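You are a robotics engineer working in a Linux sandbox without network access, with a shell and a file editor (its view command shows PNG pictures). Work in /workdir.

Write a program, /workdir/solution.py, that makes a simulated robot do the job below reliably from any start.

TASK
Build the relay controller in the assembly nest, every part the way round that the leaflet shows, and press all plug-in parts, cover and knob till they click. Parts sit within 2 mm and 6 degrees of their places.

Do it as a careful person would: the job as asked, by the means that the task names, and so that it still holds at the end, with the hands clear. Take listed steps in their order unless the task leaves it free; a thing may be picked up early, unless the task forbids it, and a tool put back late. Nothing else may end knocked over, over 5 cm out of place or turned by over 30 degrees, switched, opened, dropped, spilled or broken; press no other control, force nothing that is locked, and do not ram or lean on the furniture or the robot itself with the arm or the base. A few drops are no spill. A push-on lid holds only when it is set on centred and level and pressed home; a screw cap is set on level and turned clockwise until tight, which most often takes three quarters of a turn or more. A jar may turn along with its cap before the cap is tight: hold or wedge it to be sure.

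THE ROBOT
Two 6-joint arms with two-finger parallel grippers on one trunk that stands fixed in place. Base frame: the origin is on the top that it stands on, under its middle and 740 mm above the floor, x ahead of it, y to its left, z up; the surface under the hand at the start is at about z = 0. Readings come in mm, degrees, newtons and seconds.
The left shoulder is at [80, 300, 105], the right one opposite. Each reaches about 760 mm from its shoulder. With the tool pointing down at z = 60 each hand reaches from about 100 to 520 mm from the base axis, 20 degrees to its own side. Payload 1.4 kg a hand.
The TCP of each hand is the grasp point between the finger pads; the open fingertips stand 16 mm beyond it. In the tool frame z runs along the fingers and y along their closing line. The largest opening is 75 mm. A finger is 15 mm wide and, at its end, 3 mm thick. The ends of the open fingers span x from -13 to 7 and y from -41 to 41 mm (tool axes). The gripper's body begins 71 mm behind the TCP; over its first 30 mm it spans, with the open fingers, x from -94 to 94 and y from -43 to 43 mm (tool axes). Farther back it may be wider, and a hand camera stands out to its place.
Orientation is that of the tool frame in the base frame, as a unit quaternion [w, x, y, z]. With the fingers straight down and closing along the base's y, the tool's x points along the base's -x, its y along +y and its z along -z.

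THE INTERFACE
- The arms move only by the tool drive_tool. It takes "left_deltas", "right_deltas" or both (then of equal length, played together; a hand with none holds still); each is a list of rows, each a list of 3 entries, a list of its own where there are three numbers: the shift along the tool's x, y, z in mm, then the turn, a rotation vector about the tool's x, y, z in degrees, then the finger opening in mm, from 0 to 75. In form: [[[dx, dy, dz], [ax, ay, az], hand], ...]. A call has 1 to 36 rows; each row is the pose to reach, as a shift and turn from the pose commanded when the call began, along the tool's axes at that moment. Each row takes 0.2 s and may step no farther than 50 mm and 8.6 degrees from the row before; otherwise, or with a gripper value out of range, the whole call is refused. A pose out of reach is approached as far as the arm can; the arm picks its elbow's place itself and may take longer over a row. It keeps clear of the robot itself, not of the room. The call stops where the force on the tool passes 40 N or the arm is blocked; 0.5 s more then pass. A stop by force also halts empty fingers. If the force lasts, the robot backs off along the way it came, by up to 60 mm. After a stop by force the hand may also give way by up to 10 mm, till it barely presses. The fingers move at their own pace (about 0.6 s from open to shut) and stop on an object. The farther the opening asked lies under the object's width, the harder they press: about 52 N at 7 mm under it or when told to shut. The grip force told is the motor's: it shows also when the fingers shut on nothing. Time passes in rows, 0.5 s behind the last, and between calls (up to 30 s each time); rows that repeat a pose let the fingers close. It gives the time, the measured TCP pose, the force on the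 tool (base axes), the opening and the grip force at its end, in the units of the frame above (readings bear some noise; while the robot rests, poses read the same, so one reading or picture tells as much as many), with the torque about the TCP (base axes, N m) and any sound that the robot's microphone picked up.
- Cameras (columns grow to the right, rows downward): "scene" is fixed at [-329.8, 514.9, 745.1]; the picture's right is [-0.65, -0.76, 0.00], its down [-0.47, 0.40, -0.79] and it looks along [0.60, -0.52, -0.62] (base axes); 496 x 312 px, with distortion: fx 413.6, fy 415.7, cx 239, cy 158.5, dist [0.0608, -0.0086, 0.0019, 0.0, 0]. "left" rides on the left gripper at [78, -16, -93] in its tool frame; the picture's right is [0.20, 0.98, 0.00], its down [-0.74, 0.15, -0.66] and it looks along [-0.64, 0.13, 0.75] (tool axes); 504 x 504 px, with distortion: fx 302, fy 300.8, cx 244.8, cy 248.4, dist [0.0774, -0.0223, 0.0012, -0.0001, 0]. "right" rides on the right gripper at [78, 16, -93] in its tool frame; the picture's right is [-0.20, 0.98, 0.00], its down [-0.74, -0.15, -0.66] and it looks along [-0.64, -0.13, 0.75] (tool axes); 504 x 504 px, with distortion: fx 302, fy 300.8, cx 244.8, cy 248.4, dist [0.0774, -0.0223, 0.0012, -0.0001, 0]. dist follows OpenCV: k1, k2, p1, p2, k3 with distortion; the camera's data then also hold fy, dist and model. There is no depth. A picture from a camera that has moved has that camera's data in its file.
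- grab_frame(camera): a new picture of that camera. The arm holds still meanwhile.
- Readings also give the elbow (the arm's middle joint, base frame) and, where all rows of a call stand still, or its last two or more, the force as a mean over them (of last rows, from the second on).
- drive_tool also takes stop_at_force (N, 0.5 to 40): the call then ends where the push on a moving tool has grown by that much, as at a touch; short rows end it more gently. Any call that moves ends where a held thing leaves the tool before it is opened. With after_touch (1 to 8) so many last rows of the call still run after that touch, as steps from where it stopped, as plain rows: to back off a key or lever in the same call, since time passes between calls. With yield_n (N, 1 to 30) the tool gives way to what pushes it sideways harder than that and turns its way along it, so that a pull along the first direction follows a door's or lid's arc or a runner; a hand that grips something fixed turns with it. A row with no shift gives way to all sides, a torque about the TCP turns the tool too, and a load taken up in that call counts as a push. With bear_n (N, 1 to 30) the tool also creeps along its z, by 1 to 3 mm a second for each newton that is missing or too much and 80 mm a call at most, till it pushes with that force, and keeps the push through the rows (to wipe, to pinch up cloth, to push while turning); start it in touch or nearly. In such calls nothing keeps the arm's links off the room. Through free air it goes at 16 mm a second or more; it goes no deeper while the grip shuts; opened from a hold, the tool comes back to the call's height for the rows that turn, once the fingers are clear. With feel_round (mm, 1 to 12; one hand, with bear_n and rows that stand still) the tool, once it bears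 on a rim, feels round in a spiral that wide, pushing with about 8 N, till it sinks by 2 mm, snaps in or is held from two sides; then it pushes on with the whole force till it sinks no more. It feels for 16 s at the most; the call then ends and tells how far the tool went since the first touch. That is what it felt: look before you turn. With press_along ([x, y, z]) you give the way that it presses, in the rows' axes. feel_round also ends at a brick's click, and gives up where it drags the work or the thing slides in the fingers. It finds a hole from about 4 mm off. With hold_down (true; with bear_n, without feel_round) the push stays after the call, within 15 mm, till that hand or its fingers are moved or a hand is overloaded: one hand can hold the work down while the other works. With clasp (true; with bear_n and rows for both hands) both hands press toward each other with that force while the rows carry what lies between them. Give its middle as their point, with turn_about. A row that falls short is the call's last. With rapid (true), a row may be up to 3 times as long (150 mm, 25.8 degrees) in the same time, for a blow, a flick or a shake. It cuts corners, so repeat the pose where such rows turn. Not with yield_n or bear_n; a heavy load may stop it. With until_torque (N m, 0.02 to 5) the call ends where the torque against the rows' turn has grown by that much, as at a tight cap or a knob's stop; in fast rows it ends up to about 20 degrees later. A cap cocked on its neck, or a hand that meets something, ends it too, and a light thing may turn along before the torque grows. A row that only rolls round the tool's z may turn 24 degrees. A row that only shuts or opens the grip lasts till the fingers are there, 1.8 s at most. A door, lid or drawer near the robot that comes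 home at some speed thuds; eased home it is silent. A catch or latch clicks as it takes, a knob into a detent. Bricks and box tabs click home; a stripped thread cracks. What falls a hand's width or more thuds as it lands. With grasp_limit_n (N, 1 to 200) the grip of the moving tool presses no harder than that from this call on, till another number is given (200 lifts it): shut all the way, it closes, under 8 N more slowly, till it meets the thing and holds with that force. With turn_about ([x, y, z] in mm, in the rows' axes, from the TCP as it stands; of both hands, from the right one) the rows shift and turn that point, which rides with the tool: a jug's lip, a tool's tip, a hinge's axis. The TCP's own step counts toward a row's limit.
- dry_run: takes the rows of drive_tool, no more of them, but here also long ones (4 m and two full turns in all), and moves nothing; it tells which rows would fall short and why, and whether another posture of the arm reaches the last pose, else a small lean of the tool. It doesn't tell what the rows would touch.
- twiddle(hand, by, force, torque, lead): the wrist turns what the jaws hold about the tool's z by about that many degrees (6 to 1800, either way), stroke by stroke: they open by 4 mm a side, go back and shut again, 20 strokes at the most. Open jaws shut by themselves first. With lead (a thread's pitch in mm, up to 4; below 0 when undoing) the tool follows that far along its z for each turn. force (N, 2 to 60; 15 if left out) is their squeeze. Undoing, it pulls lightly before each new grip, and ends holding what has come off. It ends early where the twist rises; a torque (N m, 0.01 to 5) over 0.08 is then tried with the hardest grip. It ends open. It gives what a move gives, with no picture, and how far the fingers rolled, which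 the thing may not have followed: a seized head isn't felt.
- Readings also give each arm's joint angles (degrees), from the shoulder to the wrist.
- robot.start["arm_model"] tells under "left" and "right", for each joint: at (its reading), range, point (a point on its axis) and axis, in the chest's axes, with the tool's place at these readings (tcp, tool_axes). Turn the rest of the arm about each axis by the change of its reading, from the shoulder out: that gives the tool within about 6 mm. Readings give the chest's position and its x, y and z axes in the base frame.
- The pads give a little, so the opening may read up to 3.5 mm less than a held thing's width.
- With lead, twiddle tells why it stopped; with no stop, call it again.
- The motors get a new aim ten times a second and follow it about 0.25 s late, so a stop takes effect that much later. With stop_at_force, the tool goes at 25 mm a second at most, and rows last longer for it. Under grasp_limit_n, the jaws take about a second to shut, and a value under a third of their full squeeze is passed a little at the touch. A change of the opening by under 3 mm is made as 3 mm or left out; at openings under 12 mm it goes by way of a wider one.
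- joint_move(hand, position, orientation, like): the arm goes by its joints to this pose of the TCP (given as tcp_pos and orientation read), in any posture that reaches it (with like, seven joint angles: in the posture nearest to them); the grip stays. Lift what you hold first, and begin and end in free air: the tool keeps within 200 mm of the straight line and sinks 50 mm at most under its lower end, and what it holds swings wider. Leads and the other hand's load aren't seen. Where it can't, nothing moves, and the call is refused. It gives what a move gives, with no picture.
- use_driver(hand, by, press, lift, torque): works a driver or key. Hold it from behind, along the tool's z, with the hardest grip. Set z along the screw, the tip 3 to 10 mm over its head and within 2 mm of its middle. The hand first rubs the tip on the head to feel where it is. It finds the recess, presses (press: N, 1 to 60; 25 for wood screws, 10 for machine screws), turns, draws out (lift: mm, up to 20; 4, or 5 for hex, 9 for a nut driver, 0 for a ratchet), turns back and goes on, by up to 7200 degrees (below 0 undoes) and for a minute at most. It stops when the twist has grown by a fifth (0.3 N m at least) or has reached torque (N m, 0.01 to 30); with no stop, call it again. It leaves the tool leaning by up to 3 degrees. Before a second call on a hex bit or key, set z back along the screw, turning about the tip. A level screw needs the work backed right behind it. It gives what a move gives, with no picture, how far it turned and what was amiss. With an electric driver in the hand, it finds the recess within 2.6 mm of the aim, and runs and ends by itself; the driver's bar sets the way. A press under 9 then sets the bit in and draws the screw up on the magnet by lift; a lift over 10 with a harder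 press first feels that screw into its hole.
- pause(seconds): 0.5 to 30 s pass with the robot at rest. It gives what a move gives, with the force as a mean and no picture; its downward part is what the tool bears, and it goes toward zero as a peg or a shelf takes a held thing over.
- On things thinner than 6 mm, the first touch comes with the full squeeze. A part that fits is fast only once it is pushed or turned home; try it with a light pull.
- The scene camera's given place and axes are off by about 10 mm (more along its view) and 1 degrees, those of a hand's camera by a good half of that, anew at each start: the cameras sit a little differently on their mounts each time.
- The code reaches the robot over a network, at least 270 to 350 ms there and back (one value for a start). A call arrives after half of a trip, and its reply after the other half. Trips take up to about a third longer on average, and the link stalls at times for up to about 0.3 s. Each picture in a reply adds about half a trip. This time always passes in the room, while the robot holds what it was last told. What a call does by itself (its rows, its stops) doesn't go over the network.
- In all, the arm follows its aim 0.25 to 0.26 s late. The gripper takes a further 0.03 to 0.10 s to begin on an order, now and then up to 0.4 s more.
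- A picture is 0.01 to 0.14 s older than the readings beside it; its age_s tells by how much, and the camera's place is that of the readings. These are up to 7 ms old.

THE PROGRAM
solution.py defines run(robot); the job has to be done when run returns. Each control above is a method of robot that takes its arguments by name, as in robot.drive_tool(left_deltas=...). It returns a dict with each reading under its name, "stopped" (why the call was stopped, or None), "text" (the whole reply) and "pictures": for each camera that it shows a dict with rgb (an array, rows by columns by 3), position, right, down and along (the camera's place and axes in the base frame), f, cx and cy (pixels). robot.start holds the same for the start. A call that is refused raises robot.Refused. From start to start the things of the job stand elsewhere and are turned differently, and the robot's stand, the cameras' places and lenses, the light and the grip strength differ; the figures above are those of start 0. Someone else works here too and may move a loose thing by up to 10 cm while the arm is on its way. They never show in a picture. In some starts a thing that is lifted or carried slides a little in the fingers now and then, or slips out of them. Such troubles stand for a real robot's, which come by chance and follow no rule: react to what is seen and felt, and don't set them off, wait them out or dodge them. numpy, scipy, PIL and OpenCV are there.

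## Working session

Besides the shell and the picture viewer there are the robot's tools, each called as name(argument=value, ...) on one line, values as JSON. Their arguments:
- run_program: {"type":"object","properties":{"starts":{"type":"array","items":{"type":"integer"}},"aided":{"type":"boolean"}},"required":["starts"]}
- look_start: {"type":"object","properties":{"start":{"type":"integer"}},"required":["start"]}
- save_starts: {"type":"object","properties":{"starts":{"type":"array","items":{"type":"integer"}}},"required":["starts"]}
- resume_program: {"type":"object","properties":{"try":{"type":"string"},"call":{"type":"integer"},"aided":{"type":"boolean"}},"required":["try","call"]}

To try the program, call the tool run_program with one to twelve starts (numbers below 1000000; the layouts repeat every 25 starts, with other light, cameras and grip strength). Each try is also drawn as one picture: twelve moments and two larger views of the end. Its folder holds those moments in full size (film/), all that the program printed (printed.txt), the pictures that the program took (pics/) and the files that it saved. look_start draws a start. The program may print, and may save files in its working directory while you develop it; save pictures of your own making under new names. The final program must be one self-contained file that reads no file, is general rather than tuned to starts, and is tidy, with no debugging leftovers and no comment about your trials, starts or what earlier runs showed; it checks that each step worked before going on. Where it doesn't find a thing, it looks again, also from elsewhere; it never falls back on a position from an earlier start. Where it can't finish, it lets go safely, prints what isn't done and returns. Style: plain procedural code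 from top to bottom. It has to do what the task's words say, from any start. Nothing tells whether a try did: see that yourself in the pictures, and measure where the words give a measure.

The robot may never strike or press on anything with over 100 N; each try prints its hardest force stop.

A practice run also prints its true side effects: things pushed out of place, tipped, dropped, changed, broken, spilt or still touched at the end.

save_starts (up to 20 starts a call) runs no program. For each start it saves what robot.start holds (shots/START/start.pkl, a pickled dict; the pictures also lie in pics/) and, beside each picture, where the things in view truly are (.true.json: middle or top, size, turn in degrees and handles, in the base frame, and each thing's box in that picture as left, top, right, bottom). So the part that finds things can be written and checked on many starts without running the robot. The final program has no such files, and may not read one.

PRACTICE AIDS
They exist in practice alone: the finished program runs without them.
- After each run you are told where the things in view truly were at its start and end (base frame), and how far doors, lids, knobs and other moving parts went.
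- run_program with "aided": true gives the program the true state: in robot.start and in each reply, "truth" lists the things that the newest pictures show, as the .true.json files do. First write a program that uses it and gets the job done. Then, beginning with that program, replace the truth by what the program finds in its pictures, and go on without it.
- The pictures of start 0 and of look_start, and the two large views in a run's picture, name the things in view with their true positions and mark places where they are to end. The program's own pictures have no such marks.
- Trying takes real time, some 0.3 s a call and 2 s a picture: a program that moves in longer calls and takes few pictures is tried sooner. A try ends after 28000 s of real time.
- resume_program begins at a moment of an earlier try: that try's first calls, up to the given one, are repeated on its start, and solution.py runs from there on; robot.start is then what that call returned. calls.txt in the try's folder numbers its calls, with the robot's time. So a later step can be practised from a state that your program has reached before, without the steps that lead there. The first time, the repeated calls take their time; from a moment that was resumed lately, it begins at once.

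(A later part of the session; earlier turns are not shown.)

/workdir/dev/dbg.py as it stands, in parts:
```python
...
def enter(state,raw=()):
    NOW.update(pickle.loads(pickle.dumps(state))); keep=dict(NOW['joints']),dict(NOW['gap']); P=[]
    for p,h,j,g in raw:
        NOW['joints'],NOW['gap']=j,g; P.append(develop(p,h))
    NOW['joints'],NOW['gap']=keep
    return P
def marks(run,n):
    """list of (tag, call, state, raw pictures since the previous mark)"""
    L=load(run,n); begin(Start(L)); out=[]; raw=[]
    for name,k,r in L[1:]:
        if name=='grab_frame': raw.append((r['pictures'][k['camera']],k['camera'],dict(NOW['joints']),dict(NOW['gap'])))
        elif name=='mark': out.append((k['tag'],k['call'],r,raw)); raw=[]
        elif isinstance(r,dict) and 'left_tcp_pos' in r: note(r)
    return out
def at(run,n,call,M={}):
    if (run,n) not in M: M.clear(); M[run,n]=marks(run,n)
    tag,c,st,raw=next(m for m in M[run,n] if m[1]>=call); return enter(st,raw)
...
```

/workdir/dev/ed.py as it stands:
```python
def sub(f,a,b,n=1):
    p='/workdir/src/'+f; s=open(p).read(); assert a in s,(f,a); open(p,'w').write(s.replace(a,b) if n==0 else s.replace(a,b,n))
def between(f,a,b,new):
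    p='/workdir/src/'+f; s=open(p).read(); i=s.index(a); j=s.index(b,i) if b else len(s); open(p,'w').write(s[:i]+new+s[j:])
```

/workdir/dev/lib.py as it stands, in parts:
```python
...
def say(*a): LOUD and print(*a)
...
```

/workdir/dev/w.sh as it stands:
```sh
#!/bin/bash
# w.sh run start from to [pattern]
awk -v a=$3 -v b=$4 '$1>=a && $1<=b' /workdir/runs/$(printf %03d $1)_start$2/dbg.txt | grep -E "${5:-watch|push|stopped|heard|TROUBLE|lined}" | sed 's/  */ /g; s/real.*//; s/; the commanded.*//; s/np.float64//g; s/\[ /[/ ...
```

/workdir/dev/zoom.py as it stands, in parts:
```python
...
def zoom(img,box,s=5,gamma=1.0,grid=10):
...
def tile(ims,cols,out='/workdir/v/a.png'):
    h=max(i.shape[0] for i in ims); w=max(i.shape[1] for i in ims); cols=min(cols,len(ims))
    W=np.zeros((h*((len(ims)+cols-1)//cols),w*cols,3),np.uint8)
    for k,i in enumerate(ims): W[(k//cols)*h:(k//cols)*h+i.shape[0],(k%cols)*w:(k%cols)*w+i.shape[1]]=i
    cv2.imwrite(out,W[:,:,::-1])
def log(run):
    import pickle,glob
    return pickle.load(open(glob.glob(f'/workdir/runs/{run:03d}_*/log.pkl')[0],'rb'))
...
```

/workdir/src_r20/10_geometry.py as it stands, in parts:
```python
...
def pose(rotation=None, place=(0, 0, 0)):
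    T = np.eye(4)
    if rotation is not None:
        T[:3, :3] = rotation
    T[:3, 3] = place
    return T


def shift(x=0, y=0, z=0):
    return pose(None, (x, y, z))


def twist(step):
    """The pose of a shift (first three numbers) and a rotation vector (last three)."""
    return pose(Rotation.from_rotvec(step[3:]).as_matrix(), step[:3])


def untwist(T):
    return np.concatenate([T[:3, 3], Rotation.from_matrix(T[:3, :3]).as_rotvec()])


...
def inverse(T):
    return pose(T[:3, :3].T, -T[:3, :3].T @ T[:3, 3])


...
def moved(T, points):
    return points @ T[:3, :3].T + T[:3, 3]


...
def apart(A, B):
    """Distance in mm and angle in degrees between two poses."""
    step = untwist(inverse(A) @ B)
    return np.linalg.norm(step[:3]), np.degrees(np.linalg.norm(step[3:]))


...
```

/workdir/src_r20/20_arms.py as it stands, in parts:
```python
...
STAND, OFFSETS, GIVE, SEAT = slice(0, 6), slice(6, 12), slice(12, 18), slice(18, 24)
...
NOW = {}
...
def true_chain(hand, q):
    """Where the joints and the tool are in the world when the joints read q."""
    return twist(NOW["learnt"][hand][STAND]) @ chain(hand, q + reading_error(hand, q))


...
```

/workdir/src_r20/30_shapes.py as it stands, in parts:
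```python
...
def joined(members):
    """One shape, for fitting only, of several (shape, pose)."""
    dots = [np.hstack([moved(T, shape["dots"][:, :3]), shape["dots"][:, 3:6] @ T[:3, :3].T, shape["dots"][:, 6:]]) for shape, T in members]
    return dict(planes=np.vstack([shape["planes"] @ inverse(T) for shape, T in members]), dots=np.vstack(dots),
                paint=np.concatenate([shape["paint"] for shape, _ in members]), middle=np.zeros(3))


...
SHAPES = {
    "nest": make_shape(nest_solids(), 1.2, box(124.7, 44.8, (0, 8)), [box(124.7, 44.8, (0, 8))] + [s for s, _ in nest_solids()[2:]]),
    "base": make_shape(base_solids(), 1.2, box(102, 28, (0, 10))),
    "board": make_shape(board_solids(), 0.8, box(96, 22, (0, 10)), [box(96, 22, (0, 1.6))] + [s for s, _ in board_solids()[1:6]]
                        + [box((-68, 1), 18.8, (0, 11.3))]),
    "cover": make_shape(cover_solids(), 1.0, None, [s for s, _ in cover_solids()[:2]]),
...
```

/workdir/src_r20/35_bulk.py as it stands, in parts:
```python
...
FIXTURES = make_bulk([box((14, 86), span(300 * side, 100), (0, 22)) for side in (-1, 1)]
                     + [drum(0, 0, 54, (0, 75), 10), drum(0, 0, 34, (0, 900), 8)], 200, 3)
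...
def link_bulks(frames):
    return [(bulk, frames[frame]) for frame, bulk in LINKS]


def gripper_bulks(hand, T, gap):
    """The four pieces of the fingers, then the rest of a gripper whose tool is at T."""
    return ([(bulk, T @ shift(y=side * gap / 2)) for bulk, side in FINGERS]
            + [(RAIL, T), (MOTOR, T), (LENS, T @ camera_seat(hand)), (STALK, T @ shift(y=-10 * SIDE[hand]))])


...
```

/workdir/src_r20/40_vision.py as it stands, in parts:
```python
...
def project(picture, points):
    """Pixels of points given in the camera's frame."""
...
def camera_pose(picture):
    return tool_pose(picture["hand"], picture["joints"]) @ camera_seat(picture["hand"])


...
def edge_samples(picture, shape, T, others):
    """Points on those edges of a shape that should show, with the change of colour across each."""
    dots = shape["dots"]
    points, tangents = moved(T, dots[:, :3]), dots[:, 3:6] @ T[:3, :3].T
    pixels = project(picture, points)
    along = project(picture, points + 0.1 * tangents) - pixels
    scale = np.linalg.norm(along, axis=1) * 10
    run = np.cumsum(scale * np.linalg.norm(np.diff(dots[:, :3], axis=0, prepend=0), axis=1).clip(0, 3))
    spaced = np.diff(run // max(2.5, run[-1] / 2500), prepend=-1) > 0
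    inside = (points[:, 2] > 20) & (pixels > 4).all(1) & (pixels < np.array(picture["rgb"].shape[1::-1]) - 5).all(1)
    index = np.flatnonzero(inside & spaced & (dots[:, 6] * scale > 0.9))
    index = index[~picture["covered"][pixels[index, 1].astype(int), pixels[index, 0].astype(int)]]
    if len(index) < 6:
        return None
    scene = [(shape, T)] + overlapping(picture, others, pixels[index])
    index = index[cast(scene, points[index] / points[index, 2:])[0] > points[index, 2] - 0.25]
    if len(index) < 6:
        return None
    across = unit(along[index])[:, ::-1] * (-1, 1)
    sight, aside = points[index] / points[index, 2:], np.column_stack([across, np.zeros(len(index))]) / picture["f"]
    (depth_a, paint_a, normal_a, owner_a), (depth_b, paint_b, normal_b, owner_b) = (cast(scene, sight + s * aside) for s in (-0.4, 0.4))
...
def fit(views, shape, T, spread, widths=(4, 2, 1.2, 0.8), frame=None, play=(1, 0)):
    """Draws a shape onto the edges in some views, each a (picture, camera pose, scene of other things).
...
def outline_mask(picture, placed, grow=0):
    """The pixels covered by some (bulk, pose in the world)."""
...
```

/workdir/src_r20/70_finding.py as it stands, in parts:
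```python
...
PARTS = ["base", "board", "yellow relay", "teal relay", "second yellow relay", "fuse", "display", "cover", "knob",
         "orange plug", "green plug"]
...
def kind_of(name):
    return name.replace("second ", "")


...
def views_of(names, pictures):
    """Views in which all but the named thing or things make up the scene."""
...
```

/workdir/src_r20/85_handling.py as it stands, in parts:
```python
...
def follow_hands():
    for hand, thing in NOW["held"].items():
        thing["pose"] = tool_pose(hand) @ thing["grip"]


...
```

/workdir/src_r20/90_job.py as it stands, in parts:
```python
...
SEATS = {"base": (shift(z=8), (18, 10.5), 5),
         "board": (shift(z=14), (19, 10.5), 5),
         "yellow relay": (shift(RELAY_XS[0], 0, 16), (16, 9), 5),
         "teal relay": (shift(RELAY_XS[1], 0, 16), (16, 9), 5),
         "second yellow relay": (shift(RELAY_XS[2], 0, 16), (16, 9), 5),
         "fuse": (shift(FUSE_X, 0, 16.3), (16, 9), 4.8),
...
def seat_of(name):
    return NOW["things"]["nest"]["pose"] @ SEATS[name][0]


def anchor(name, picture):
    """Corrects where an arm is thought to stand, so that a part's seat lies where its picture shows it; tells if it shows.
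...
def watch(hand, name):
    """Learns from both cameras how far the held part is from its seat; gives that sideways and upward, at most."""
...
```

```bash
cd /workdir; grep -c "anchor .* q 0.00" runs/020*/dbg.txt; cd dev; python - <<'P'
from dbg import *
ims=[]
for n,c,k in ((122,459,0),(120,194,0),(122,161,1)):
    P=at(20,n,c)[-2:]
    p=P[k]; print(n,p['hand'],p['covered'].mean(),p['robot'].mean())
    im=p['rgb'].copy(); im[p['covered']]=im[p['covered']]//2+(100,0,0); ims.append(im)
    back=inverse(camera_pose(p))
    for hand,(q,gap) in p['hands'].items():
        fr=true_chain(hand,q); g=gripper_bulks(hand,fr[-1],gap)+link_bulks(fr)
        print(hand,[round(outline_mask(p,[b]).mean(),2) for b in g])
    print('fix',outline_mask(p,[(FIXTURES,np.eye(4))]).mean())
tile(ims,3)
P
```

```text
runs/020_start101/dbg.txt:6
runs/020_start102/dbg.txt:0
runs/020_start111/dbg.txt:4
runs/020_start115/dbg.txt:15
runs/020_start120/dbg.txt:24
runs/020_start122/dbg.txt:32
122 left 0.1422075774754346 0.32960128495842783
left [np.float64(0.01), np.float64(0.11), np.float64(0.01), np.float64(0.13), np.float64(0.13), np.float64(0.0), np.float64(0.0), np.float64(0.0), np.float64(0.0), np.float64(0.0), np.float64(0.0), np.float64(0.0), np.float64(0.0), np.float64(0.0)]
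right [np.float64(0.01), np.float64(0.03), np.float64(0.01), np.float64(0.04), np.float64(0.08), np.float64(0.03), np.float64(0.01), np.float64(0.02), np.float64(0.0), np.float64(0.0), np.float64(0.0), np.float64(0.0), np.float64(0.07), np.float64(0.05)]
fix 0.0023974867724867724
120 right 0.22322609599395313 0.3780116213151927
left [np.float64(0.01), np.float64(0.05), np.float64(0.01), np.float64(0.03), np.float64(0.08), np.float64(0.03), np.float64(0.01), np.float64(0.02), np.float64(0.01), np.float64(0.01), np.float64(0.0), np.float64(0.0), np.float64(0.04), np.float64(0.03)]
right [np.float64(0.01), np.float64(0.12), np.float64(0.01), np.float64(0.12), np.float64(0.21), np.float64(0.0), np.float64(0.0), np.float64(0.0), np.float64(0.0), np.float64(0.0), np.float64(0.0), np.float64(0.0), np.float64(0.0), np.float64(0.0)]
fix 0.008881330309901738
122 right 0.20887660619803478 0.4125251952632905
left [np.float64(0.01), np.float64(0.06), np.float64(0.01), np.float64(0.01), np.float64(0.04), np.float64(0.0), np.float64(0.01), np.float64(0.02), np.float64(0.06), np.float64(0.06), np.float64(0.0), np.float64(0.0), np.float64(0.0), np.float64(0.0)]
right [np.float64(0.01), np.float64(0.09), np.float64(0.01), np.float64(0.08), np.float64(0.14), np.float64(0.0), np.float64(0.0), np.float64(0.0), np.float64(0.0), np.float64(0.0), np.float64(0.0), np.float64(0.0), np.float64(0.0), np.float64(0.0)]
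fix 0.020982930209120686
```

View /workdir/v/a.png

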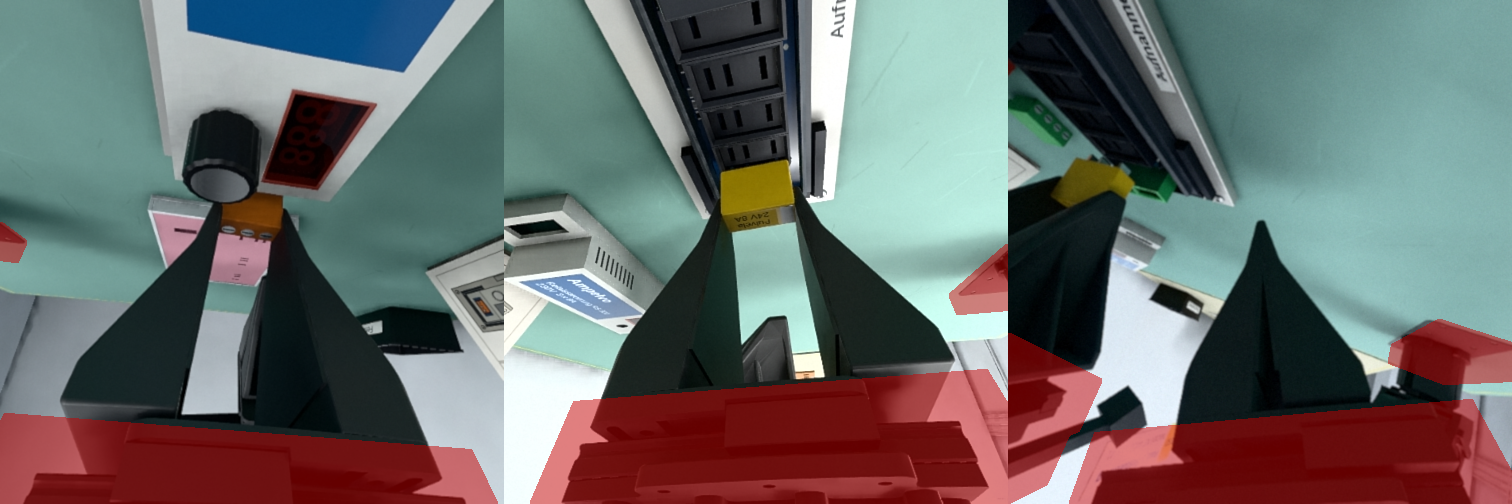

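```bash
cd /workdir/dev; python - <<'P'
from ed import *
sub('40_vision.py','''    run = np.cumsum(scale * np.linalg.norm(np.diff(dots[:, :3], axis=0, prepend=0), axis=1).clip(0, 3))
    spaced = np.diff(run // max(2.5, run[-1] / 2500), prepend=-1) > 0
    inside = (points[:, 2] > 20) & (pixels > 4).all(1) & (pixels < np.array(picture["rgb"].shape[1::-1]) - 5).all(1)
''','''    inside = (points[:, 2] > 20) & (pixels > 4).all(1) & (pixels < np.array(picture["rgb"].shape[1::-1]) - 5).all(1)
    run = np.cumsum(inside * scale * np.linalg.norm(np.diff(dots[:, :3], axis=0, prepend=0), axis=1).clip(0, 3))
    spaced = np.diff(run // max(2.5, run[-1] / 2500), prepend=-1) > 0
''')
P
cd ..; ./build.sh; cd dev; python t_sit.py 20 101 120 122; sed -n 1,95p ../src/30_shapes.py
```

```text
101 95 board 0.89 0.76 base q0.81 [-0.  -0.   0.9  1.   0.1  0.1]
101 145 yellow relay 0.87 0.75 base q0.76 [-0.5 -0.3  1.1  0.1  0.   0. ] board q0.65 [-0.9 -0.4 -0.1  0.1  0.4  0.1]
101 191 teal relay 0.85 0.83 base q0.68 [-1.2  1.3  0.9 -0.3 -0.3  0.3] board q0.59 [-2.1  1.6  0.2  0.3 -0.1  0.7]
101 437 fuse 0.89 0.85 base q0.77 [-1.5  0.9  1.1 -0.   0.1  0.1] board q0.52 [-2.2  0.5  0.9  0.9  0.8  0.4]
101 607 display 0.80 0.85 base q0.69 [-2.2  1.5  0.6  0.2 -0.1  0.1] board q0.56 [-2.2  1.   0.3  0.5 -0.3  0. ]
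101 655 display 0.80 0.67 base q0.64 [ 0.2  1.4  0.8  0.8  0.1 -0. ] board q0.54 [-1.6  0.7  0.6  0.3 -0.2  0.2]
101 736 cover 0.87 0.74 base q0.83 [-1.9  0.9  1.8 -0.4 -0.1  0.1] board q0.55 [-0.5  0.3  3.2 -0.2  0.5 -0. ]
120 114 board 0.89 0.78 base q0.82 [ 0.1 -0.4  1.2  0.4 -0.  -0. ]
120 194 yellow relay 0.88 0.81 base q0.81 [-0.2 -0.5  0.7  0.   0.3  0.1] board q0.61 [-0.7 -0.6  0.4  0.3  0.1 -0. ]
120 251 teal relay 0.89 0.84 base q0.81 [-0.4  0.1  1.1  0.1  0.1  0. ] board q0.59 [-0.3  0.2  0.4  0.3 -0.1  0. ]
120 368 fuse 0.89 0.83 base q0.86 [-0.4 -0.1  1.1 -0.  -0.  -0.1] board q0.66 [-1.1  0.2 -0.  -0.1  0.2  0. ]
120 453 display 0.88 0.82 base q0.77 [ 0.2 -0.1  1.5  0.1 -0.3  0. ] board q0.67 [-1.6  0.   0.6  0.3  0.7  0.2]
120 493 cover 0.88 0.86 base q0.71 [-0.5  0.2  1.4  0.8 -0.1 -0.1] board q0.64 [-0.4  0.1 -0.  -0.1 -1.1 -0.1]
122 84 board 0.89 0.74 base q0.83 [ 1.6  0.2  0.6  1.2  0.2 -0.2]
122 161 yellow relay 0.88 0.74 base q0.79 [ 0.6  0.1  0.7 -0.2  0.  -0.2] board q0.69 [-0.4 -0.8  0.2  0.1  0.  -0. ]
122 202 teal relay 0.89 0.83 base q0.74 [ 0.4  0.1  0.7 -0.2  0.2 -0. ] board q0.64 [-0.1 -0.7  0.   0.4 -0.1  0.2]
122 306 fuse 0.89 0.80 base q0.75 [-0.9  0.7  0.6 -0.4  0.1  0.1] board q0.67 [ 0.1 -0.1  0.4  0.1 -0.1  0.2]
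122 335 display 0.80 0.84 base q0.71 [ 0.5  0.6  1.   0.6 -0.3 -0. ] board q0.70 [ 0.1 -0.3  0.6  0.5 -0.5  0.2]
122 383 cover 0.86 0.74 base q0.82 [ 0.2 -0.1  1.3 -0.8 -0.2 -0. ] board q0.68 [ 0.2  0.1  0.2 -0.1 -0.2 -0.1]
# ---------------------------------------------------------------- shapes
# A shape is a set of coloured convex solids with its origin in the middle of its underside.
# Parts share the nest's axes: x along it, away from the yellow mark, and y away from its label.

COLOURS = {"mat": (135, 180, 172), "pale": (205, 205, 205), "dark": (45, 48, 55), "yellow": (230, 198, 55),
           "orange": (205, 120, 42), "red": (200, 55, 50), "teal": (45, 164, 170), "green": (65, 170, 104),
           "pcb": (40, 105, 85), "blue": (25, 70, 130), "pink": (240, 178, 196),
           "hole": (5, 5, 5), "steel": (180, 185, 188), "digits": (60, 58, 62), "grey": (70, 78, 88)}
PAINTS = list(COLOURS)
PALETTE = np.array(list(COLOURS.values()), float)


def box(x, y, z):
    """Corners of a box; each extent is a pair, or one number for as much to both sides of zero."""
    return list(itertools.product(*[(-e, e) if np.isscalar(e) else e for e in (x, y, z)]))


def span(middle, half):
    return middle - half, middle + half


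def drum(x, y, radius, z, sides=20):
    angles = np.arange(sides) * 2 * np.pi / sides
    return [(x + radius * np.cos(a), y + radius * np.sin(a), height) for a in angles for height in z]


def patch(x, y, z):
    return box(x, y, (z - 0.1, z + 0.05))


def pin(half, y, top, tip=(1, 0.4, 1.5)):
    return box(half, y, (tip[2], top + 0.1)) + box(half - tip[0], (y[0] + tip[1], y[1] - tip[1]), (0, 0))


def ring(x, half_x, half_y, profile):
    """Four bars round a rectangle; the profile gives (distance in from the outside, height)."""
    return [bar for s in (-1, 1) for bar in (
        [(x + s * (half_x - d), y, z) for y in (-half_y, half_y) for d, z in profile],
        [(x + u, s * (half_y - d), z) for u in (-half_x, half_x) for d, z in profile])]


def nest_solids():
    stop = [(0, 8), (7.4, 8), (7.4, 15.3), (2.45, 15.3), (0, 12.8)]
    solids = [(box(124.7, 44.8, (7.9, 8)), "pale"), (patch((-123, -113), 8, 8), "yellow")]
    solids += [([(sx * x, sy * (28.6 + d), z) for x in (62, 110) for d, z in stop], "dark")
               for sx in (-1, 1) for sy in (-1, 1)]
    return solids + [([(sx * (102.6 + d), y, z) for y in ys for d, z in stop], "dark")
                     for sx, ys in ((1, (-28.6, 28.6)), (-1, (10, 28.6)), (-1, (-28.6, -10)))]


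def base_solids():
    bars = [box(102, 28, (0, 2))] + ring(0, 102, 28, [(0, 0), (5, 0), (5, 8), (0, 8)])
    bars += ring(0, 99.1, 25.1, [(0, 8), (0, 11.75), (2.1, 13.3), (2.1, 8)])
    bars += [box(span(x, 4), 23.1, (1, 6)) for x in (-74, -25, 25, 74)]
    bars += [drum(x, -16, 2, (1, 9.6), 8) + [(x, -16, 12)] for x in (-74, 74)]
    return [(bar, "grey") for bar in bars] + [(box((-110.7, -102), 7.7, (0.3, 5.4)), "yellow")]


def board_solids():
    solids = [(box(96, 22, (1.5, 1.6)), "blue"), (box(span(-88, 6), 16, (1.6, 18)), "green"),
              (box(span(88, 6), 12.5, (1.6, 18)), "orange"), (box(span(14.4, 10.8), 13.7, (1.6, 26.3)), "dark")]
    solids += [(box(span(x, 3.5), 15, (1.6, 22)), "dark") for x in (34, 62)]
    rim = [(0, 8), (2.2, 8), (2.2, 9.1), (0.3, 11.3), (0, 11.3)]
    for x, half_x, half_y, slot, ys in [(x, 9.1, 17.2, 4, (-10, 3, 10)) for x in RELAY_XS] + [(FUSE_X, 7.3, 18.8, 3, (-10, 10))]:
        solids += [(bar, "dark") for bar in [box(span(x, half_x), half_y, (1.6, 8))] + ring(x, half_x, half_y, rim)]
        solids += [(patch(span(x, slot), span(y, 1.2), 8), "hole") for y in ys]
    return solids


def cover_solids():
    solids = [(box(102, 28, (0, 13.75)), "pale"), (box(73, 28, (0, 38.3)), "pale"), (patch((-66, 22), 22, 38.3), "blue"),
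              (patch((30.3, 66.2), (0.6, 20.6), 38.3), "dark"), (drum(48, -12, 5.3, (38.2, 38.35), 16), "dark")]
    solids += [(patch(x, 17.3, 13.75), "dark") for x in ((80.6, 95.2), (-95.2, -80.6))]
    return solids + [(box(span(-62.8 + 6 * k, 1), 28.05, (16.8, 29.7)), "dark") for k in range(9)]


def relay_solids(paint):
    return ([(box(6.25, 14.5, (6, 30)), paint), (patch(6.2, (-13.7, -8.5), 30), "pale")]
            + [(pin(3.5, span(y, 0.75), 6), "steel") for y in (-10, 3, 10)])


def fuse_solids():
    return [(box(4.7, 16, (5.7, 27)), "red")] + [(pin(3, span(y, 0.5), 5.7), "steel") for y in (-10, 10)]


def plug_solids(paint, half, prongs, poles):
    solids = [(box(6.4, half, (8.2, 27)), paint)] + [(pin(3, y, 8.2, (0.6, 0.6, 1.2)), paint) for y in prongs]
    for y in (np.arange(poles) - (poles - 1) / 2) * 7.6:
        solids += [(box((6.3, 6.45), span(y, 2.5), (15.4, 20)), "hole"), (drum(0, y, 2.6, (26.9, 27.1), 10), "steel")]
    return solids


def display_solids():
    return [(box(20, 22, (8, 9.6)), "pcb"), (box(15.8, (3, 18.8), (9.6, 20.3)), "steel"), (patch(15.6, (3.2, 18.6), 20.3), "digits"),
            (box(6, (-18, -6), (9.6, 15.2)), "steel"), (drum(0, -12, 2.8, (15.2, 35), 12), "steel"),
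```

```bash
cd /workdir/dev; cat > t_watch.py <<'P'
from dbg import *
import sys,lib,os
def cases(run,n):
    M=marks(run,n)
    for i,(tag,c,st,raw) in enumerate(M[:-1]):
        if tag.startswith('lined') and len(M[i+1][3])>=2:
            yield tag[6:],c,st,M[i+1][3],M[i+1][0].startswith('built')
def one(name,st,raw):
    P=enter(st,raw[:2]); hand=next(iter(NOW['held']))
    for p in P: NOW['joints'][p['hand']]=p['joints']
    it=iter(P); lib.snap=lambda h:next(it); log=[]
    lib.say=lambda *a:log.append(a)
    t=time.process_time()
    try: r=lib.watch(hand,name)
    except Trouble as e: return str(e)
    qs=' '.join(a[2][2:] for a in log if 'anchor' in a[0])
    w=log[-1]
    return '%s | %s %s %.1fs'%(qs,np.round(w[1],2),w[5],time.process_time()-t)
if __name__=='__main__':
  for n in sys.argv[2:]:
    for name,c,st,raw,ok in cases(int(sys.argv[1]),int(n)):
        if os.environ.get('K','') in name: print(n,c,name[:8],'IN ' if ok else 'out',one(name,st,raw))
P
python - <<'P'
from ed import *
between('90_job.py','def anchor(','def post_watch','''def anchor(name, picture):
    """Corrects where an arm is thought to stand, so that a part's seat lies where its picture shows it; tells if it shows.

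    The fit goes first by the nest with all that is built in, then by what takes the part, which has some play in the nest.
    """
    nest, learnt = NOW["things"]["nest"]["pose"], NOW["learnt"][picture["hand"]]
    built = [part for part in PARTS if NOW["things"].get(part, {}).get("built")]
    stages = [(["nest"] + built, (2.5, 2.5, 1.5, 0.5, 0.5, 0.7), (7, 4, 2.5, 1.4, 0.8), [(0, 0)]),
              (built[1:] or built, (1, 1, 0.3, 0.1, 0.1, 0.4), (3, 2, 1.3, 0.8), [(0, 0), (-2, 0), (2, 0), (0, -1.5), (0, 1.5)])]
    for names, spread, widths, guesses in stages[:1 + bool(built)]:
        follow_hands()
        shape = joined([(SHAPES[kind_of(each)], inverse(nest) @ NOW["things"][each]["pose"]) for each in names])
        fits = [fit(views_of(names, [picture]), shape, nest @ shift(*guess), spread, widths, pose(None, seat_of(name)[:3, 3]))
                for guess in guesses]
        T, quality, sightings = max(fits, key=lambda result: result[1] - 0.02 * apart(result[0], nest)[0])
        say("   anchor", picture["hand"], "q %.2f" % quality + ("(%.2f %.1f,%.1f)"%(fits[0][1],*(inverse(seat_of(name)) @ T @ SEATS[name][0])[:2, 3]) if len(fits)>1 else ''), sightings and round(sightings[0]["found"]), (inverse(seat_of(name)) @ T @ SEATS[name][0])[:3, 3])
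        if quality < 0.4 or sightings[0]["found"] < 40:
            return names[0] != "nest"
        learnt[STAND] = untwist(nest @ inverse(T) @ twist(learnt[STAND]))
    return True


''')
P
cd ..; ./build.sh; cd dev; python t_watch.py 20 101
```

```text
101 66 base IN  0.89 0.75 | [0.75 0.75] [ 0.4 -0.2  0.3 -0.4 -0.2  0.2] 1.1s
101 95 board IN  0.87 0.86(0.86 0.8,-0.1) 0.70 0.64(0.55 1.8,-0.1) | [0.69 0.38] [-2.  -0.1  1.3 -1.4 -0.5 -0. ] 5.5s
101 145 yellow r IN  0.72 0.55(0.54 -0.7,-0.3) 0.70 0.61(0.61 -0.0,-0.6) | [0.82 0.79] [-0.3 -0.   5.   0.   0.3 -0. ] 2.2s
101 191 teal rel out 0.60 0.61(0.61 -2.4,0.2) 0.57 0.53(0.53 -1.7,0.7) | [0.84 0.52] [-0.2  0.4  4.7  0.7 -0.3  0.1] 2.4s
101 210 teal rel IN  0.62 0.62(0.62 -0.3,0.2) 0.57 0.46(0.45 -1.7,0.3) | [0.83 0.58] [ 0.5 -0.9  4.3 -0.2 -0.2  0.2] 2.4s
101 278 second y out 0.61 0.55(0.54 -0.1,-0.4) 0.48 0.64(0.64 -0.8,1.3) | [0.84 0.74] [ 0.9  1.6  5.   0.4  0.6 -0.3] 2.2s
101 291 second y out 0.63 0.57(0.57 -0.0,0.2) 0.51 0.66(0.64 -0.4,1.1) | [0.83 0.62] [ 0.2  0.1  4.7  0.8 -0.1  0.2] 2.2s
101 304 second y out 0.63 0.53(0.53 -0.0,0.3) 0.53 0.65(0.63 -0.7,1.3) | [0.85 0.64] [ 0.7  0.6  4.7  0.5 -0.2 -0.1] 2.3s
101 317 second y out 0.69 0.62(0.62 -0.0,0.0) 0.55 0.65(0.63 -0.8,1.1) | [0.84 0.66] [-1.4 -1.3  4.9  0.3 -0.   0.1] 2.2s
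101 338 second y out 0.65 0.56(0.55 -0.0,0.1) 0.53 0.65(0.61 -0.7,1.1) | [0.85 0.72] [-0.   1.5  5.   0.4 -0.2 -0.2] 2.1s
101 352 second y out 0.70 0.64(0.64 -0.0,0.2) 0.53 0.64(0.61 -0.7,1.1) | [0.84 0.66] [-0.7 -2.6  4.7 -0.1  0.2 -0.2] 2.1s
101 374 second y IN  0.59 0.56(0.56 -0.1,-0.1) 0.50 0.64(0.63 -0.3,0.2) | [0.86 0.72] [ 1.1 -0.6  4.2  0.6  0.2 -0.1] 2.2s
101 437 fuse out 0.57 0.52(0.52 -0.1,-1.1) 0.54 0.39(0.36 -1.9,0.1) | [0.81 0.48] [-0.4  1.7  6.5  0.9 -0.2  1.6] 2.1s
101 450 fuse out 0.54 0.53(0.52 -0.0,-1.0) 0.53 0.39(0.32 -2.0,0.0) | [0.82 0.51] [ 0.2  1.3  6.3  0.5 -0.3  1.3] 2.1s
101 463 fuse out 0.55 0.51(0.50 0.0,-1.0) 0.53 0.39(0.34 -2.0,-0.0) | [0.8 0.4] [-0.2 -0.   6.   0.6 -0.3  0.1] 2.2s
101 478 fuse out 0.53 0.52(0.52 -0.0,-1.0) 0.51 0.34(0.30 -1.9,-0.1) | [0.81 0.48] [-0.2  0.5  5.9  0.5 -0.4  0.5] 2.0s
101 496 fuse out 0.48 0.47(0.46 -0.1,-0.9) 0.50 0.35(0.26 -1.6,0.1) | [0.81 0.53] [ 0.4  0.6  5.6  0.4 -0.4  0.7] 2.1s
101 509 fuse out 0.50 0.46(0.46 -0.1,-0.7) 0.49 0.35(0.26 -1.5,0.1) | [0.81 0.48] [ 0.6  0.   5.5  0.4 -0.7  0.3] 2.2s
101 526 fuse out 0.53 0.51(0.51 -0.1,-0.9) 0.50 0.34(0.27 -1.3,-0.6) | [0.8  0.45] [ 2.   0.5  4.6  0.1 -0.2  0.1] 2.3s
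101 542 fuse out 0.60 0.53(0.53 0.0,-1.1) 0.51 0.32(0.31 -1.9,-1.4) | [0.77 0.34] [-2.8  0.5  9.4  1.4 -1.   1. ] 2.0s
101 567 fuse IN  0.51 0.45(0.45 -0.0,-1.3) 0.52 0.32(0.32 -1.4,0.6) | [0.8  0.39] [ 2.8  1.2  4.   1.6 -1.5  2. ] 2.2s
101 607 display out 0.52 0.39(0.38 -2.2,0.2) 0.60 0.66(0.66 -1.1,-0.8) | [0.61 0.64] [-3.5 -0.3  3.8 -0.2  0.5 -0.2] 4.2s
101 655 display out 0.51 0.46(0.46 -2.1,0.8) 0.64 0.61(0.61 -0.1,-0.1) | [0.56 0.65] [ 0.  -0.6  7.9  0.2  0.6 -0.2] 4.5s
101 668 display out 0.51 0.47(0.46 -2.2,1.1) 0.62 0.58(0.58 -0.0,-0.1) | [0.6  0.66] [-0.6 -1.2  8.1  0.7  1.1 -0.3] 3.1s
101 692 display IN  0.52 0.53(0.46 -0.3,1.4) 0.56 0.59(0.58 -0.2,0.3) | [0.52 0.61] [ 1.5 -0.6  3.  -0.2 -0.3  0.2] 3.4s
101 736 cover out 0.83 0.48 0.00(0.00 0.0,-0.0) | [0.81] [-1.7 -0.7  4.2  0.2 -0.5  0.7] 1.1s
101 749 cover out 0.83 0.46 0.00(0.00 0.0,-0.0) | [0.82] [ 0.2 -0.2  4.9 -0.2 -0.2 -0.6] 1.1s
101 767 cover IN  0.84 0.68 0.00(0.00 0.0,-0.0) | [0.69] [ 0.3  1.   0.  -0.1 -1.8 -1. ] 1.0s
101 825 knob IN  0.75 0.82(0.82 -0.1,-0.3) 0.76 0.84(0.84 0.0,0.2) | [0.81 0.71] [-0.2  0.1 -0.9  0.8 -0.3  0. ] 2.1s
```

```bash
cd /workdir/dev; (python t_watch.py 20 111 115 > /tmp/w1.txt &  python t_watch.py 20 120 122 > /tmp/w2.txt; wait); cat /tmp/w1.txt /tmp/w2.txt | grep -v "base\|knob" | sed 's/ [0-9.]*s$//; s/  */ /g; s/\[ /[/g' | sort -k3,3 -s
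```

```text
111 74 board IN 0.86 0.87(0.87 -0.0,-0.1) 0.80 0.81(0.80 -0.2,0.0) | [0.69 0.64] [0.1 0.2 -0.4 0.7 0.1 0. ]
115 111 board out 0.87 0.86(0.86 0.5,0.1) 0.78 0.37(0.32 0.9,0.3) | [0.83 0.79] [-0.8 1.4 5.4 -0.2 0.6 0.4]
115 125 board out 0.84 0.86(0.85 1.1,-0.1) 0.79 0.82(0.82 -0.5,-0.1) | [0.81 0.75] [-4.7 -1. 4.7 0.4 0.9 0.3]
115 140 board out 0.87 0.88(0.88 0.6,0.0) 0.79 0.84(0.81 0.2,0.0) | [0.82 0.76] [-0.5 0.5 5.2 0.5 0.6 0.1]
115 156 board out 0.86 0.84(0.84 0.4,-0.0) 0.78 0.77(0.74 -0.0,0.2) | [0.82 0.72] [-4. -2.1 5.8 0.9 0.4 -0.1]
115 171 board out 0.85 0.86(0.86 0.9,0.0) 0.79 0.83(0.83 0.8,0.2) | [0.8 0.78] [-4.1 0.2 5.5 -0.3 0.9 0.1]
115 181 board IN 0.86 0.85(0.85 0.7,-0.1) 0.78 0.81(0.81 -0.8,0.1) | [0.74 0.61] [0.1 -0.3 -0.9 0.6 -0.6 0.1]
120 114 board out 0.86 0.85(0.85 0.7,-0.1) 0.78 0.80(0.80 -1.6,0.0) | [0.82 0.8 ] [-0.4 -1.2 7. -0.1 0.1 0.1]
120 129 board IN 0.86 0.84(0.84 1.0,-0.1) 0.74 0.78(0.78 -1.4,-0.0) | [0.72 0.78] [-1.2 0.2 -1.2 -0.1 -0.1 -0. ]
122 84 board out 0.84 0.87(0.87 0.3,-0.1) 0.75 0.73(0.73 1.6,-0.1) | [0.73 0.74] [-0.1 -0.6 5.1 0.9 0.3 0.1]
122 101 board out 0.86 0.87(0.86 0.4,-0.1) 0.73 0.83(0.82 1.4,-0.2) | [0.76 0.74] [0.5 -0.4 4.8 -0.2 0.4 -0.1]
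122 118 board IN 0.84 0.87(0.87 0.4,-0.1) 0.72 0.83(0.83 1.1,-0.1) | [0.72 0.73] [1. -0.7 4.3 -0.5 0.7 0.1]
111 396 cover IN 0.82 0.78 0.00(0.00 -0.0,-0.0) | [0.83] [1. 0.3 4.8 0.5 0.3 -0.3]
115 498 cover IN 0.81 0.62 0.00(0.00 0.0,-0.0) | [0.86] [-0.2 0.4 1.8 -0.2 -0.5 0.2]
120 493 cover out 0.84 0.79 0.00(0.00 -0.0,0.0) | [0.82] [-0.3 -0.4 5.4 -0.4 0.4 0.8]
120 512 cover out 0.83 0.78 0.00(0.00 -0.0,0.0) | [0.82] [-2.4 -1.7 5.7 -0.5 0.4 0.4]
120 528 cover out 0.84 0.79 0.00(0.00 -0.0,0.0) | [0.79] [-0.4 -2.7 5.8 -0.2 0.1 0.1]
120 541 cover out 0.84 0.80 0.00(0.00 -0.0,0.0) | [0.81] [-2.6 -2. 5.9 -0.4 0.1 0.4]
120 557 cover IN 0.84 0.82 0.00(0.00 -0.0,0.0) | [0.8] [-0.9 -0.4 5.6 -0.2 -0.3 -0.2]
122 383 cover IN 0.80 0.72 0.00(0.00 0.0,-0.0) | [0.85] [1.7 -0.7 2.2 -0.4 -0.7 -0.4]
111 367 display IN 0.72 0.63(0.63 0.2,0.3) 0.70 0.73(0.72 0.1,0.0) | [0.66 0.62] [0.3 -0.2 2.4 0.1 0.3 0.1]
115 463 display IN 0.66 0.60(0.60 -0.0,0.1) 0.65 0.72(0.72 0.2,-0.3) | [0.77 0.74] [-0.6 -0.2 2.5 -0.5 0.3 0.1]
120 453 display IN 0.72 0.59(0.58 -0.0,0.1) 0.73 0.65(0.64 -0.6,-0.3) | [0.7 0.73] [0.3 0.3 2.1 0.4 -0.3 0.2]
122 335 display IN 0.63 0.62(0.62 -0.5,-0.3) 0.68 0.80(0.79 0.2,0.2) | [0.64 0.67] [-0.3 -0.2 1.9 -0.2 0.3 0.1]
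111 338 fuse IN 0.63 0.60(0.60 0.2,0.1) 0.68 0.63(0.62 0.1,0.7) | [0.74 0.71] [0.4 0.4 5.3 0.2 -0.2 0.2]
115 414 fuse IN 0.67 0.69(0.69 -0.1,0.1) 0.59 0.71(0.70 0.2,-0.7) | [0.81 0.45] [-0.2 -0.1 5.3 0.1 0.1 0.2]
120 368 fuse out 0.64 0.45(0.44 0.1,0.1) 0.70 0.75(0.75 -0.1,0.3) | [0.72 0.65] [-1.8 -0.2 5.9 0.1 7.5 0.2]
120 382 fuse out 0.62 0.44(0.44 0.2,-0.1) 0.68 0.77(0.76 -0.2,-0.2) | [0.77 0.53] [-1.3 0.6 5.9 1. 0.4 -0.3]
120 396 fuse IN 0.60 0.46(0.44 0.1,-0.1) 0.68 0.76(0.76 -0.2,-0.3) | [0.79 0.65] [1. 0.2 5.7 -0. 0.3 0.1]
122 306 fuse IN 0.72 0.74(0.74 -0.0,-0.1) 0.68 0.66(0.65 -0.2,-0.1) | [0.79 0.52] [-0.2 -0.1 5.3 0.1 -0.1 0.2]
111 530 green pl out 0.67 0.75(0.75 -2.4,-0.1) 0.79 0.86(0.86 -0.2,-1.3) | [0.86 0.72] [-4.3 0.7 7.1 -0.6 13.2 -0.1]
111 540 green pl IN 0.69 0.71(0.70 -2.3,-0.0) 0.78 0.83(0.83 -0.2,-1.2) | [0.82 0.43] [-0.5 0.3 -0.8 -0. -0.6 0.1]
120 762 green pl IN 0.70 0.80(0.78 -0.6,-0.1) 0.72 0.82(0.81 -0.2,-1.4) | [0.84 0.54] [1.1 0.5 -0. 1.2 -4.7 -1.2]
111 485 orange p IN 0.78 0.80(0.78 0.6,0.0) 0.59 0.80(0.79 0.8,0.0) | [0.81 0.7 ] [0.6 -0.8 6.5 -0.5 -2.7 -0.2]
115 588 orange p out 0.73 0.73(0.73 -0.1,0.1) 0.74 0.80(0.79 -0.6,0.2) | [0.56 0.43] [5.2 -2.8 -6.1 1.1 -0.2 -0.6]
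115 607 orange p out 0.72 0.70(0.70 0.1,0.1) 0.75 0.81(0.78 -0.7,0.1) | [0.79 0.67] [-0.6 3.1 15.8 2.8 -2.4 1.2]
115 626 orange p out 0.67 0.66(0.65 0.0,0.2) 0.79 0.83(0.82 -0.0,-0.0) | [0.75 0.68] [6. 4.5 10.5 3.9 11.3 0.2]
115 639 orange p out 0.73 0.72(0.72 -0.0,0.2) 0.78 0.79(0.79 -0.0,0.0) | [0.67 0.78] [4.9 3.2 13.1 1.5 -3.1 -0.1]
115 658 orange p out 0.74 0.72(0.72 -0.0,0.1) 0.77 0.81(0.80 -0.1,0.0) | [0.66 0.61] [-2.1 3.3 12.3 1.8 16.4 -0.2]
115 671 orange p IN 0.74 0.72(0.72 0.0,0.1) 0.77 0.80(0.80 -0.1,-0.0) | [0.72 0.58] [-1.4 2.2 16.1 2.3 14.6 0.4]
120 656 orange p out 0.66 0.64(0.62 0.0,0.4) 0.75 0.70(0.67 -0.8,0.5) | [0.69 0.5 ] [-8. 2.5 8.8 1.4 18.3 0.7]
120 667 orange p out 0.66 0.64(0.64 -0.0,-0.2) 0.81 0.83(0.82 -0.5,0.2) | [0.72 0.79] [5.7 -0.2 7.4 0.3 -16. 1.1]
120 692 orange p out 0.63 0.56(0.56 0.0,0.0) 0.77 0.74(0.74 -0.4,0.6) | [0.61 0.32] [-0.3 2.2 13.4 -1.2 2.6 -1.7]
120 705 orange p out 0.60 0.55(0.55 0.1,0.2) 0.78 0.75(0.72 -0.3,0.6) | [0.75 0.64] [4.8 4.1 7.8 0.9 4.3 0.4]
120 721 orange p IN 0.66 0.62(0.61 0.0,0.4) 0.78 0.75(0.71 -0.2,0.5) | [0.59 0.73] [2.3 1.7 6.4 0.8 -4.8 0.6]
122 459 orange p out 0.68 0.67(0.67 -0.0,-0.0) 0.66 0.79(0.79 -0.3,-0.2) | [0.55 0.65] [2.6 -0.1 6.5 -0.4 -9.5 -0. ]
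122 467 orange p out 0.63 0.60(0.59 -0.0,-0.2) 0.68 0.80(0.76 -0.1,-0.3) | [0.71 0.73] [0. 1.5 7.1 0.5 -0.1 -0.1]
122 485 orange p out 0.68 0.68(0.67 0.0,0.0) 0.69 0.76(0.75 -0.1,-0.1) | [0.62 0.71] [-0. -0.7 7. -0.3 -1.6 -0. ]
122 497 orange p out 0.70 0.70(0.69 -0.0,0.0) 0.69 0.76(0.73 -0.1,-0.1) | [0.61 0.64] [1.5 -0.9 5.9 -0.3 -9.1 0.2]
122 511 orange p out 0.63 0.64(0.63 -0.0,0.1) 0.68 0.75(0.72 -0.2,0.1) | [0.68 0.71] [-0.1 2. 6.9 0.6 -0.1 -0.1]
122 523 orange p out 0.68 0.70(0.69 -0.0,-0.0) 0.68 0.75(0.73 -0.1,0.1) | [0.6 0.71] [0.1 -1.7 7.1 -0.3 0.1 -0. ]
122 536 orange p out 0.60 0.63(0.63 -0.0,0.1) 0.66 0.74(0.73 -0.1,0.1) | [0.69 0.7 ] [-1.1 3.3 7.8 1.8 9.2 -1.1]
122 549 orange p out 0.67 0.69(0.69 -0.0,0.0) 0.67 0.72(0.71 -0.2,0.2) | [0.6 0.66] [1.1 -1.5 5.9 -0. -7.3 0.1]
122 569 orange p out 0.53 0.54(0.53 0.2,0.9) 0.67 0.76(0.74 -0.4,0.3) | [0.8 0.61] [-1. 0.1 8.2 1.9 12.8 -1.4]
122 583 orange p out 0.68 0.70(0.70 0.0,-0.0) 0.67 0.77(0.73 -0.2,0.2) | [0.71 0.69] [-0.8 0.7 6.8 -0.1 0.1 0.1]
111 281 second y IN 0.69 0.66(0.65 0.2,0.1) 0.74 0.69(0.69 0.3,0.3) | [0.84 0.81] [-0.2 0. 5. -0.1 -0.3 0.2]
115 367 second y IN 0.67 0.69(0.69 -0.1,0.1) 0.59 0.65(0.65 0.0,-0.3) | [0.83 0.81] [0.7 -0.1 5.2 0.8 -0.3 0.1]
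120 301 second y IN 0.75 0.72(0.71 -0.0,0.1) 0.74 0.70(0.70 -0.0,0.1) | [0.85 0.77] [-0.1 -0.2 5.3 0.2 0.8 0.6]
122 258 second y IN 0.68 0.69(0.69 -0.3,-0.1) 0.70 0.62(0.61 -0.6,-0.9) | [0.8 0.74] [0.4 -0.1 5.3 0.4 0. 0.1]
111 199 teal rel out 0.70 0.67(0.67 -0.1,0.1) 0.77 0.64(0.64 0.3,0.2) | [0.8 0.69] [1.3 -0.3 5.9 0.4 -2.6 0.9]
111 212 teal rel out 0.69 0.68(0.68 -0.0,0.1) 0.77 0.67(0.67 0.6,0.1) | [0.84 0.71] [0.1 2. 5.7 0.3 0.5 0. ]
111 225 teal rel out 0.70 0.66(0.65 -0.2,0.0) 0.80 0.70(0.69 0.3,-0.3) | [0.82 0.65] [0.7 -0.1 5.7 0.4 0.5 -0.3]
111 239 teal rel IN 0.73 0.72(0.71 -0.2,0.1) 0.79 0.69(0.68 0.2,0.3) | [0.84 0.68] [-0.6 -0.2 5. 0.9 -0.3 0.1]
115 308 teal rel IN 0.74 0.69(0.69 -0.5,-0.0) 0.66 0.61(0.60 0.0,-0.3) | [0.82 0.78] [-0.1 0. 4.9 -0.6 -0.2 -0.2]
120 251 teal rel IN 0.69 0.48(0.47 0.1,-0.1) 0.81 0.76(0.76 0.0,-0.2) | [0.8 0.76] [-0.5 -0.2 5.2 -0.3 -0.2 -0.3]
122 202 teal rel out 0.69 0.69(0.69 -0.5,-0.1) 0.68 0.62(0.57 -0.1,-0.7) | [0.82 0.72] [0.8 -0.1 5.6 0.8 -0.9 0.3]
122 216 teal rel IN 0.65 0.70(0.69 -0.1,0.0) 0.61 0.67(0.67 0.4,-0.5) | [0.85 0.69] [0.5 -0.3 5.4 0.9 -0.1 -0.4]
111 122 yellow r out 0.67 0.57(0.57 0.3,0.1) 0.78 0.70(0.70 0.3,0.1) | [0.84 0.78] [0.5 -0.1 5.9 1.2 -0.3 0.1]
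111 135 yellow r out 0.68 0.55(0.55 0.4,-0.0) 0.78 0.70(0.69 0.2,0.0) | [0.8 0.8] [1.2 0.1 5.7 0.3 -0.5 0.1]
111 149 yellow r out 0.66 0.58(0.56 -0.1,0.1) 0.78 0.68(0.68 0.3,0.2) | [0.81 0.79] [2.1 0.7 5.7 0.1 -0.3 -0.1]
111 157 yellow r IN 0.66 0.52(0.51 0.7,-0.2) 0.75 0.67(0.67 0.4,-0.2) | [0.81 0.81] [-0.7 -0.3 5.1 -0.4 -0.5 -0.4]
115 226 yellow r out 0.68 0.58(0.57 -0.7,-0.0) 0.63 0.69(0.69 -0.1,0.2) | [0.83 0.76] [1.4 -0.1 5.6 0.4 -0.5 0. ]
115 241 yellow r out 0.60 0.60(0.60 -0.9,-0.1) 0.58 0.68(0.68 0.1,0.4) | [0.84 0.81] [1.3 -0.2 5.5 -0.4 -0.5 -0.3]
115 257 yellow r out 0.65 0.56(0.56 -0.2,-0.1) 0.58 0.70(0.68 0.2,1.2) | [0.83 0.77] [2.4 0.9 5.7 0.6 -0.3 0.4]
115 264 yellow r IN 0.64 0.58(0.58 -0.4,0.0) 0.60 0.67(0.66 0.2,0.6) | [0.83 0.77] [-0.4 -0.2 5.8 -0.3 -0.3 -0.2]
120 194 yellow r out 0.69 0.55(0.55 0.0,-0.0) 0.77 0.71(0.71 -0.1,-0.1) | [0.78 0.79] [-2.3 0.2 5.4 0.6 0.5 -0. ]
120 207 yellow r IN 0.69 0.56(0.56 0.1,0.0) 0.76 0.72(0.69 0.0,0.1) | [0.76 0.8 ] [-0.6 -0.1 5.3 0.5 0.3 0.4]
122 161 yellow r IN 0.61 0.64(0.62 0.0,-1.0) 0.57 0.73(0.72 0.3,-0.3) | [0.87 0.7 ] [-0.1 -0.4 6. 0.7 -0.4 0.5]
```

```bash
cd /workdir; dev/w.sh 20 115 578 612 'watch|push|stopped|heard|TROUBLE|lined|held q|closed'; cd dev; python - <<'P'
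from dbg import *
ims=[]
for n,c in ((115,588),(120,656)):
    M=marks(20,n); i=next(i for i,m in enumerate(M) if m[1]==c)
    P=enter(M[i][2],M[i][3][-2:]+M[i+1][3][:2])
    for p in P:
        s=moved(inverse(camera_pose(p)),seat_of('orange plug')[:3,3]+(0,0,20)); cc=project(p,s).astype(int)
        r=int(302*35/s[2]); b=[cc[0]-r,cc[1]-r,cc[0]+r,cc[1]+r]
        ims.append(zoom(p['rgb'],b,450/(2*r),.8,grid=0))
tile(ims,4)
P
```

```text
 579 1018 held q 0.82 [-5.1 0.1 3.5 -0.6 4.6 -0.6]
 583 1030 held q 0.77 [0.3 -0.2 0.3 0.3 -13.9 0.5]
 583 1030 watch [(0.53)] fix [0.3 3.51 3.34] misfit [3.2 4.2 20.6 -1. -13.7 0.3]
 586 1033 held q 0.51 [-4.2 -0.1 10.4 0.5 6.3 0.4]
 586 1033 watch [(0.45)] fix [-1.51 -1.66 0.44] misfit [-0.8 -2.4 7.3 -0.4 6. -0.3]
 588 1037 ## lined orange plug 
 591 1039 held q 0.56 [-1.3 -0.4 0.1 -0.1 0.1 0.3]
 591 1039 watch [(0.53)] fix [1.08 -2.49 -2.11] misfit [3.2 -2.6 -3.9 0.4 -0.3 -0.3]
 592 1043 push 22 [1.1, -4.2, 22.5]
 593 1044 push 28 [0.6, -5.8, 29.3]
 594 1045 push 32 [1.5, -3.7, 28.7]
 597 1047 held q 0.61 [5. 0.8 -9.5 -1.7 5. -1.1]
 597 1047 watch [(0.28)] fix [1.02 2.78 0.71] misfit [-0.9 3.8 13.7 2.7 3.5 0.9]
 600 1050 held q 0.70 [-0.7 -1.9 1.4 2.6 4.4 2.3]
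 600 1050 watch [(0.37)] fix [-0.7 -2.01 0.67] misfit [1. 1.8 19.7 1.7 7. -1.5]
 607 1060 ## lined orange plug 
 610 1063 held q 0.76 [1.5 1.2 -1.5 -0.6 0.2 0.1]
 610 1063 watch [(0.66)] fix [-2.76 -2.07 1.17] misfit [-0.1 2.9 16.2 2.5 -2.8 1.2]
 611 1066 push 22 [-0.4, 0.3, 20.2]
 612 1068 push 28 [-0.3, -0.7, 24.0]
```

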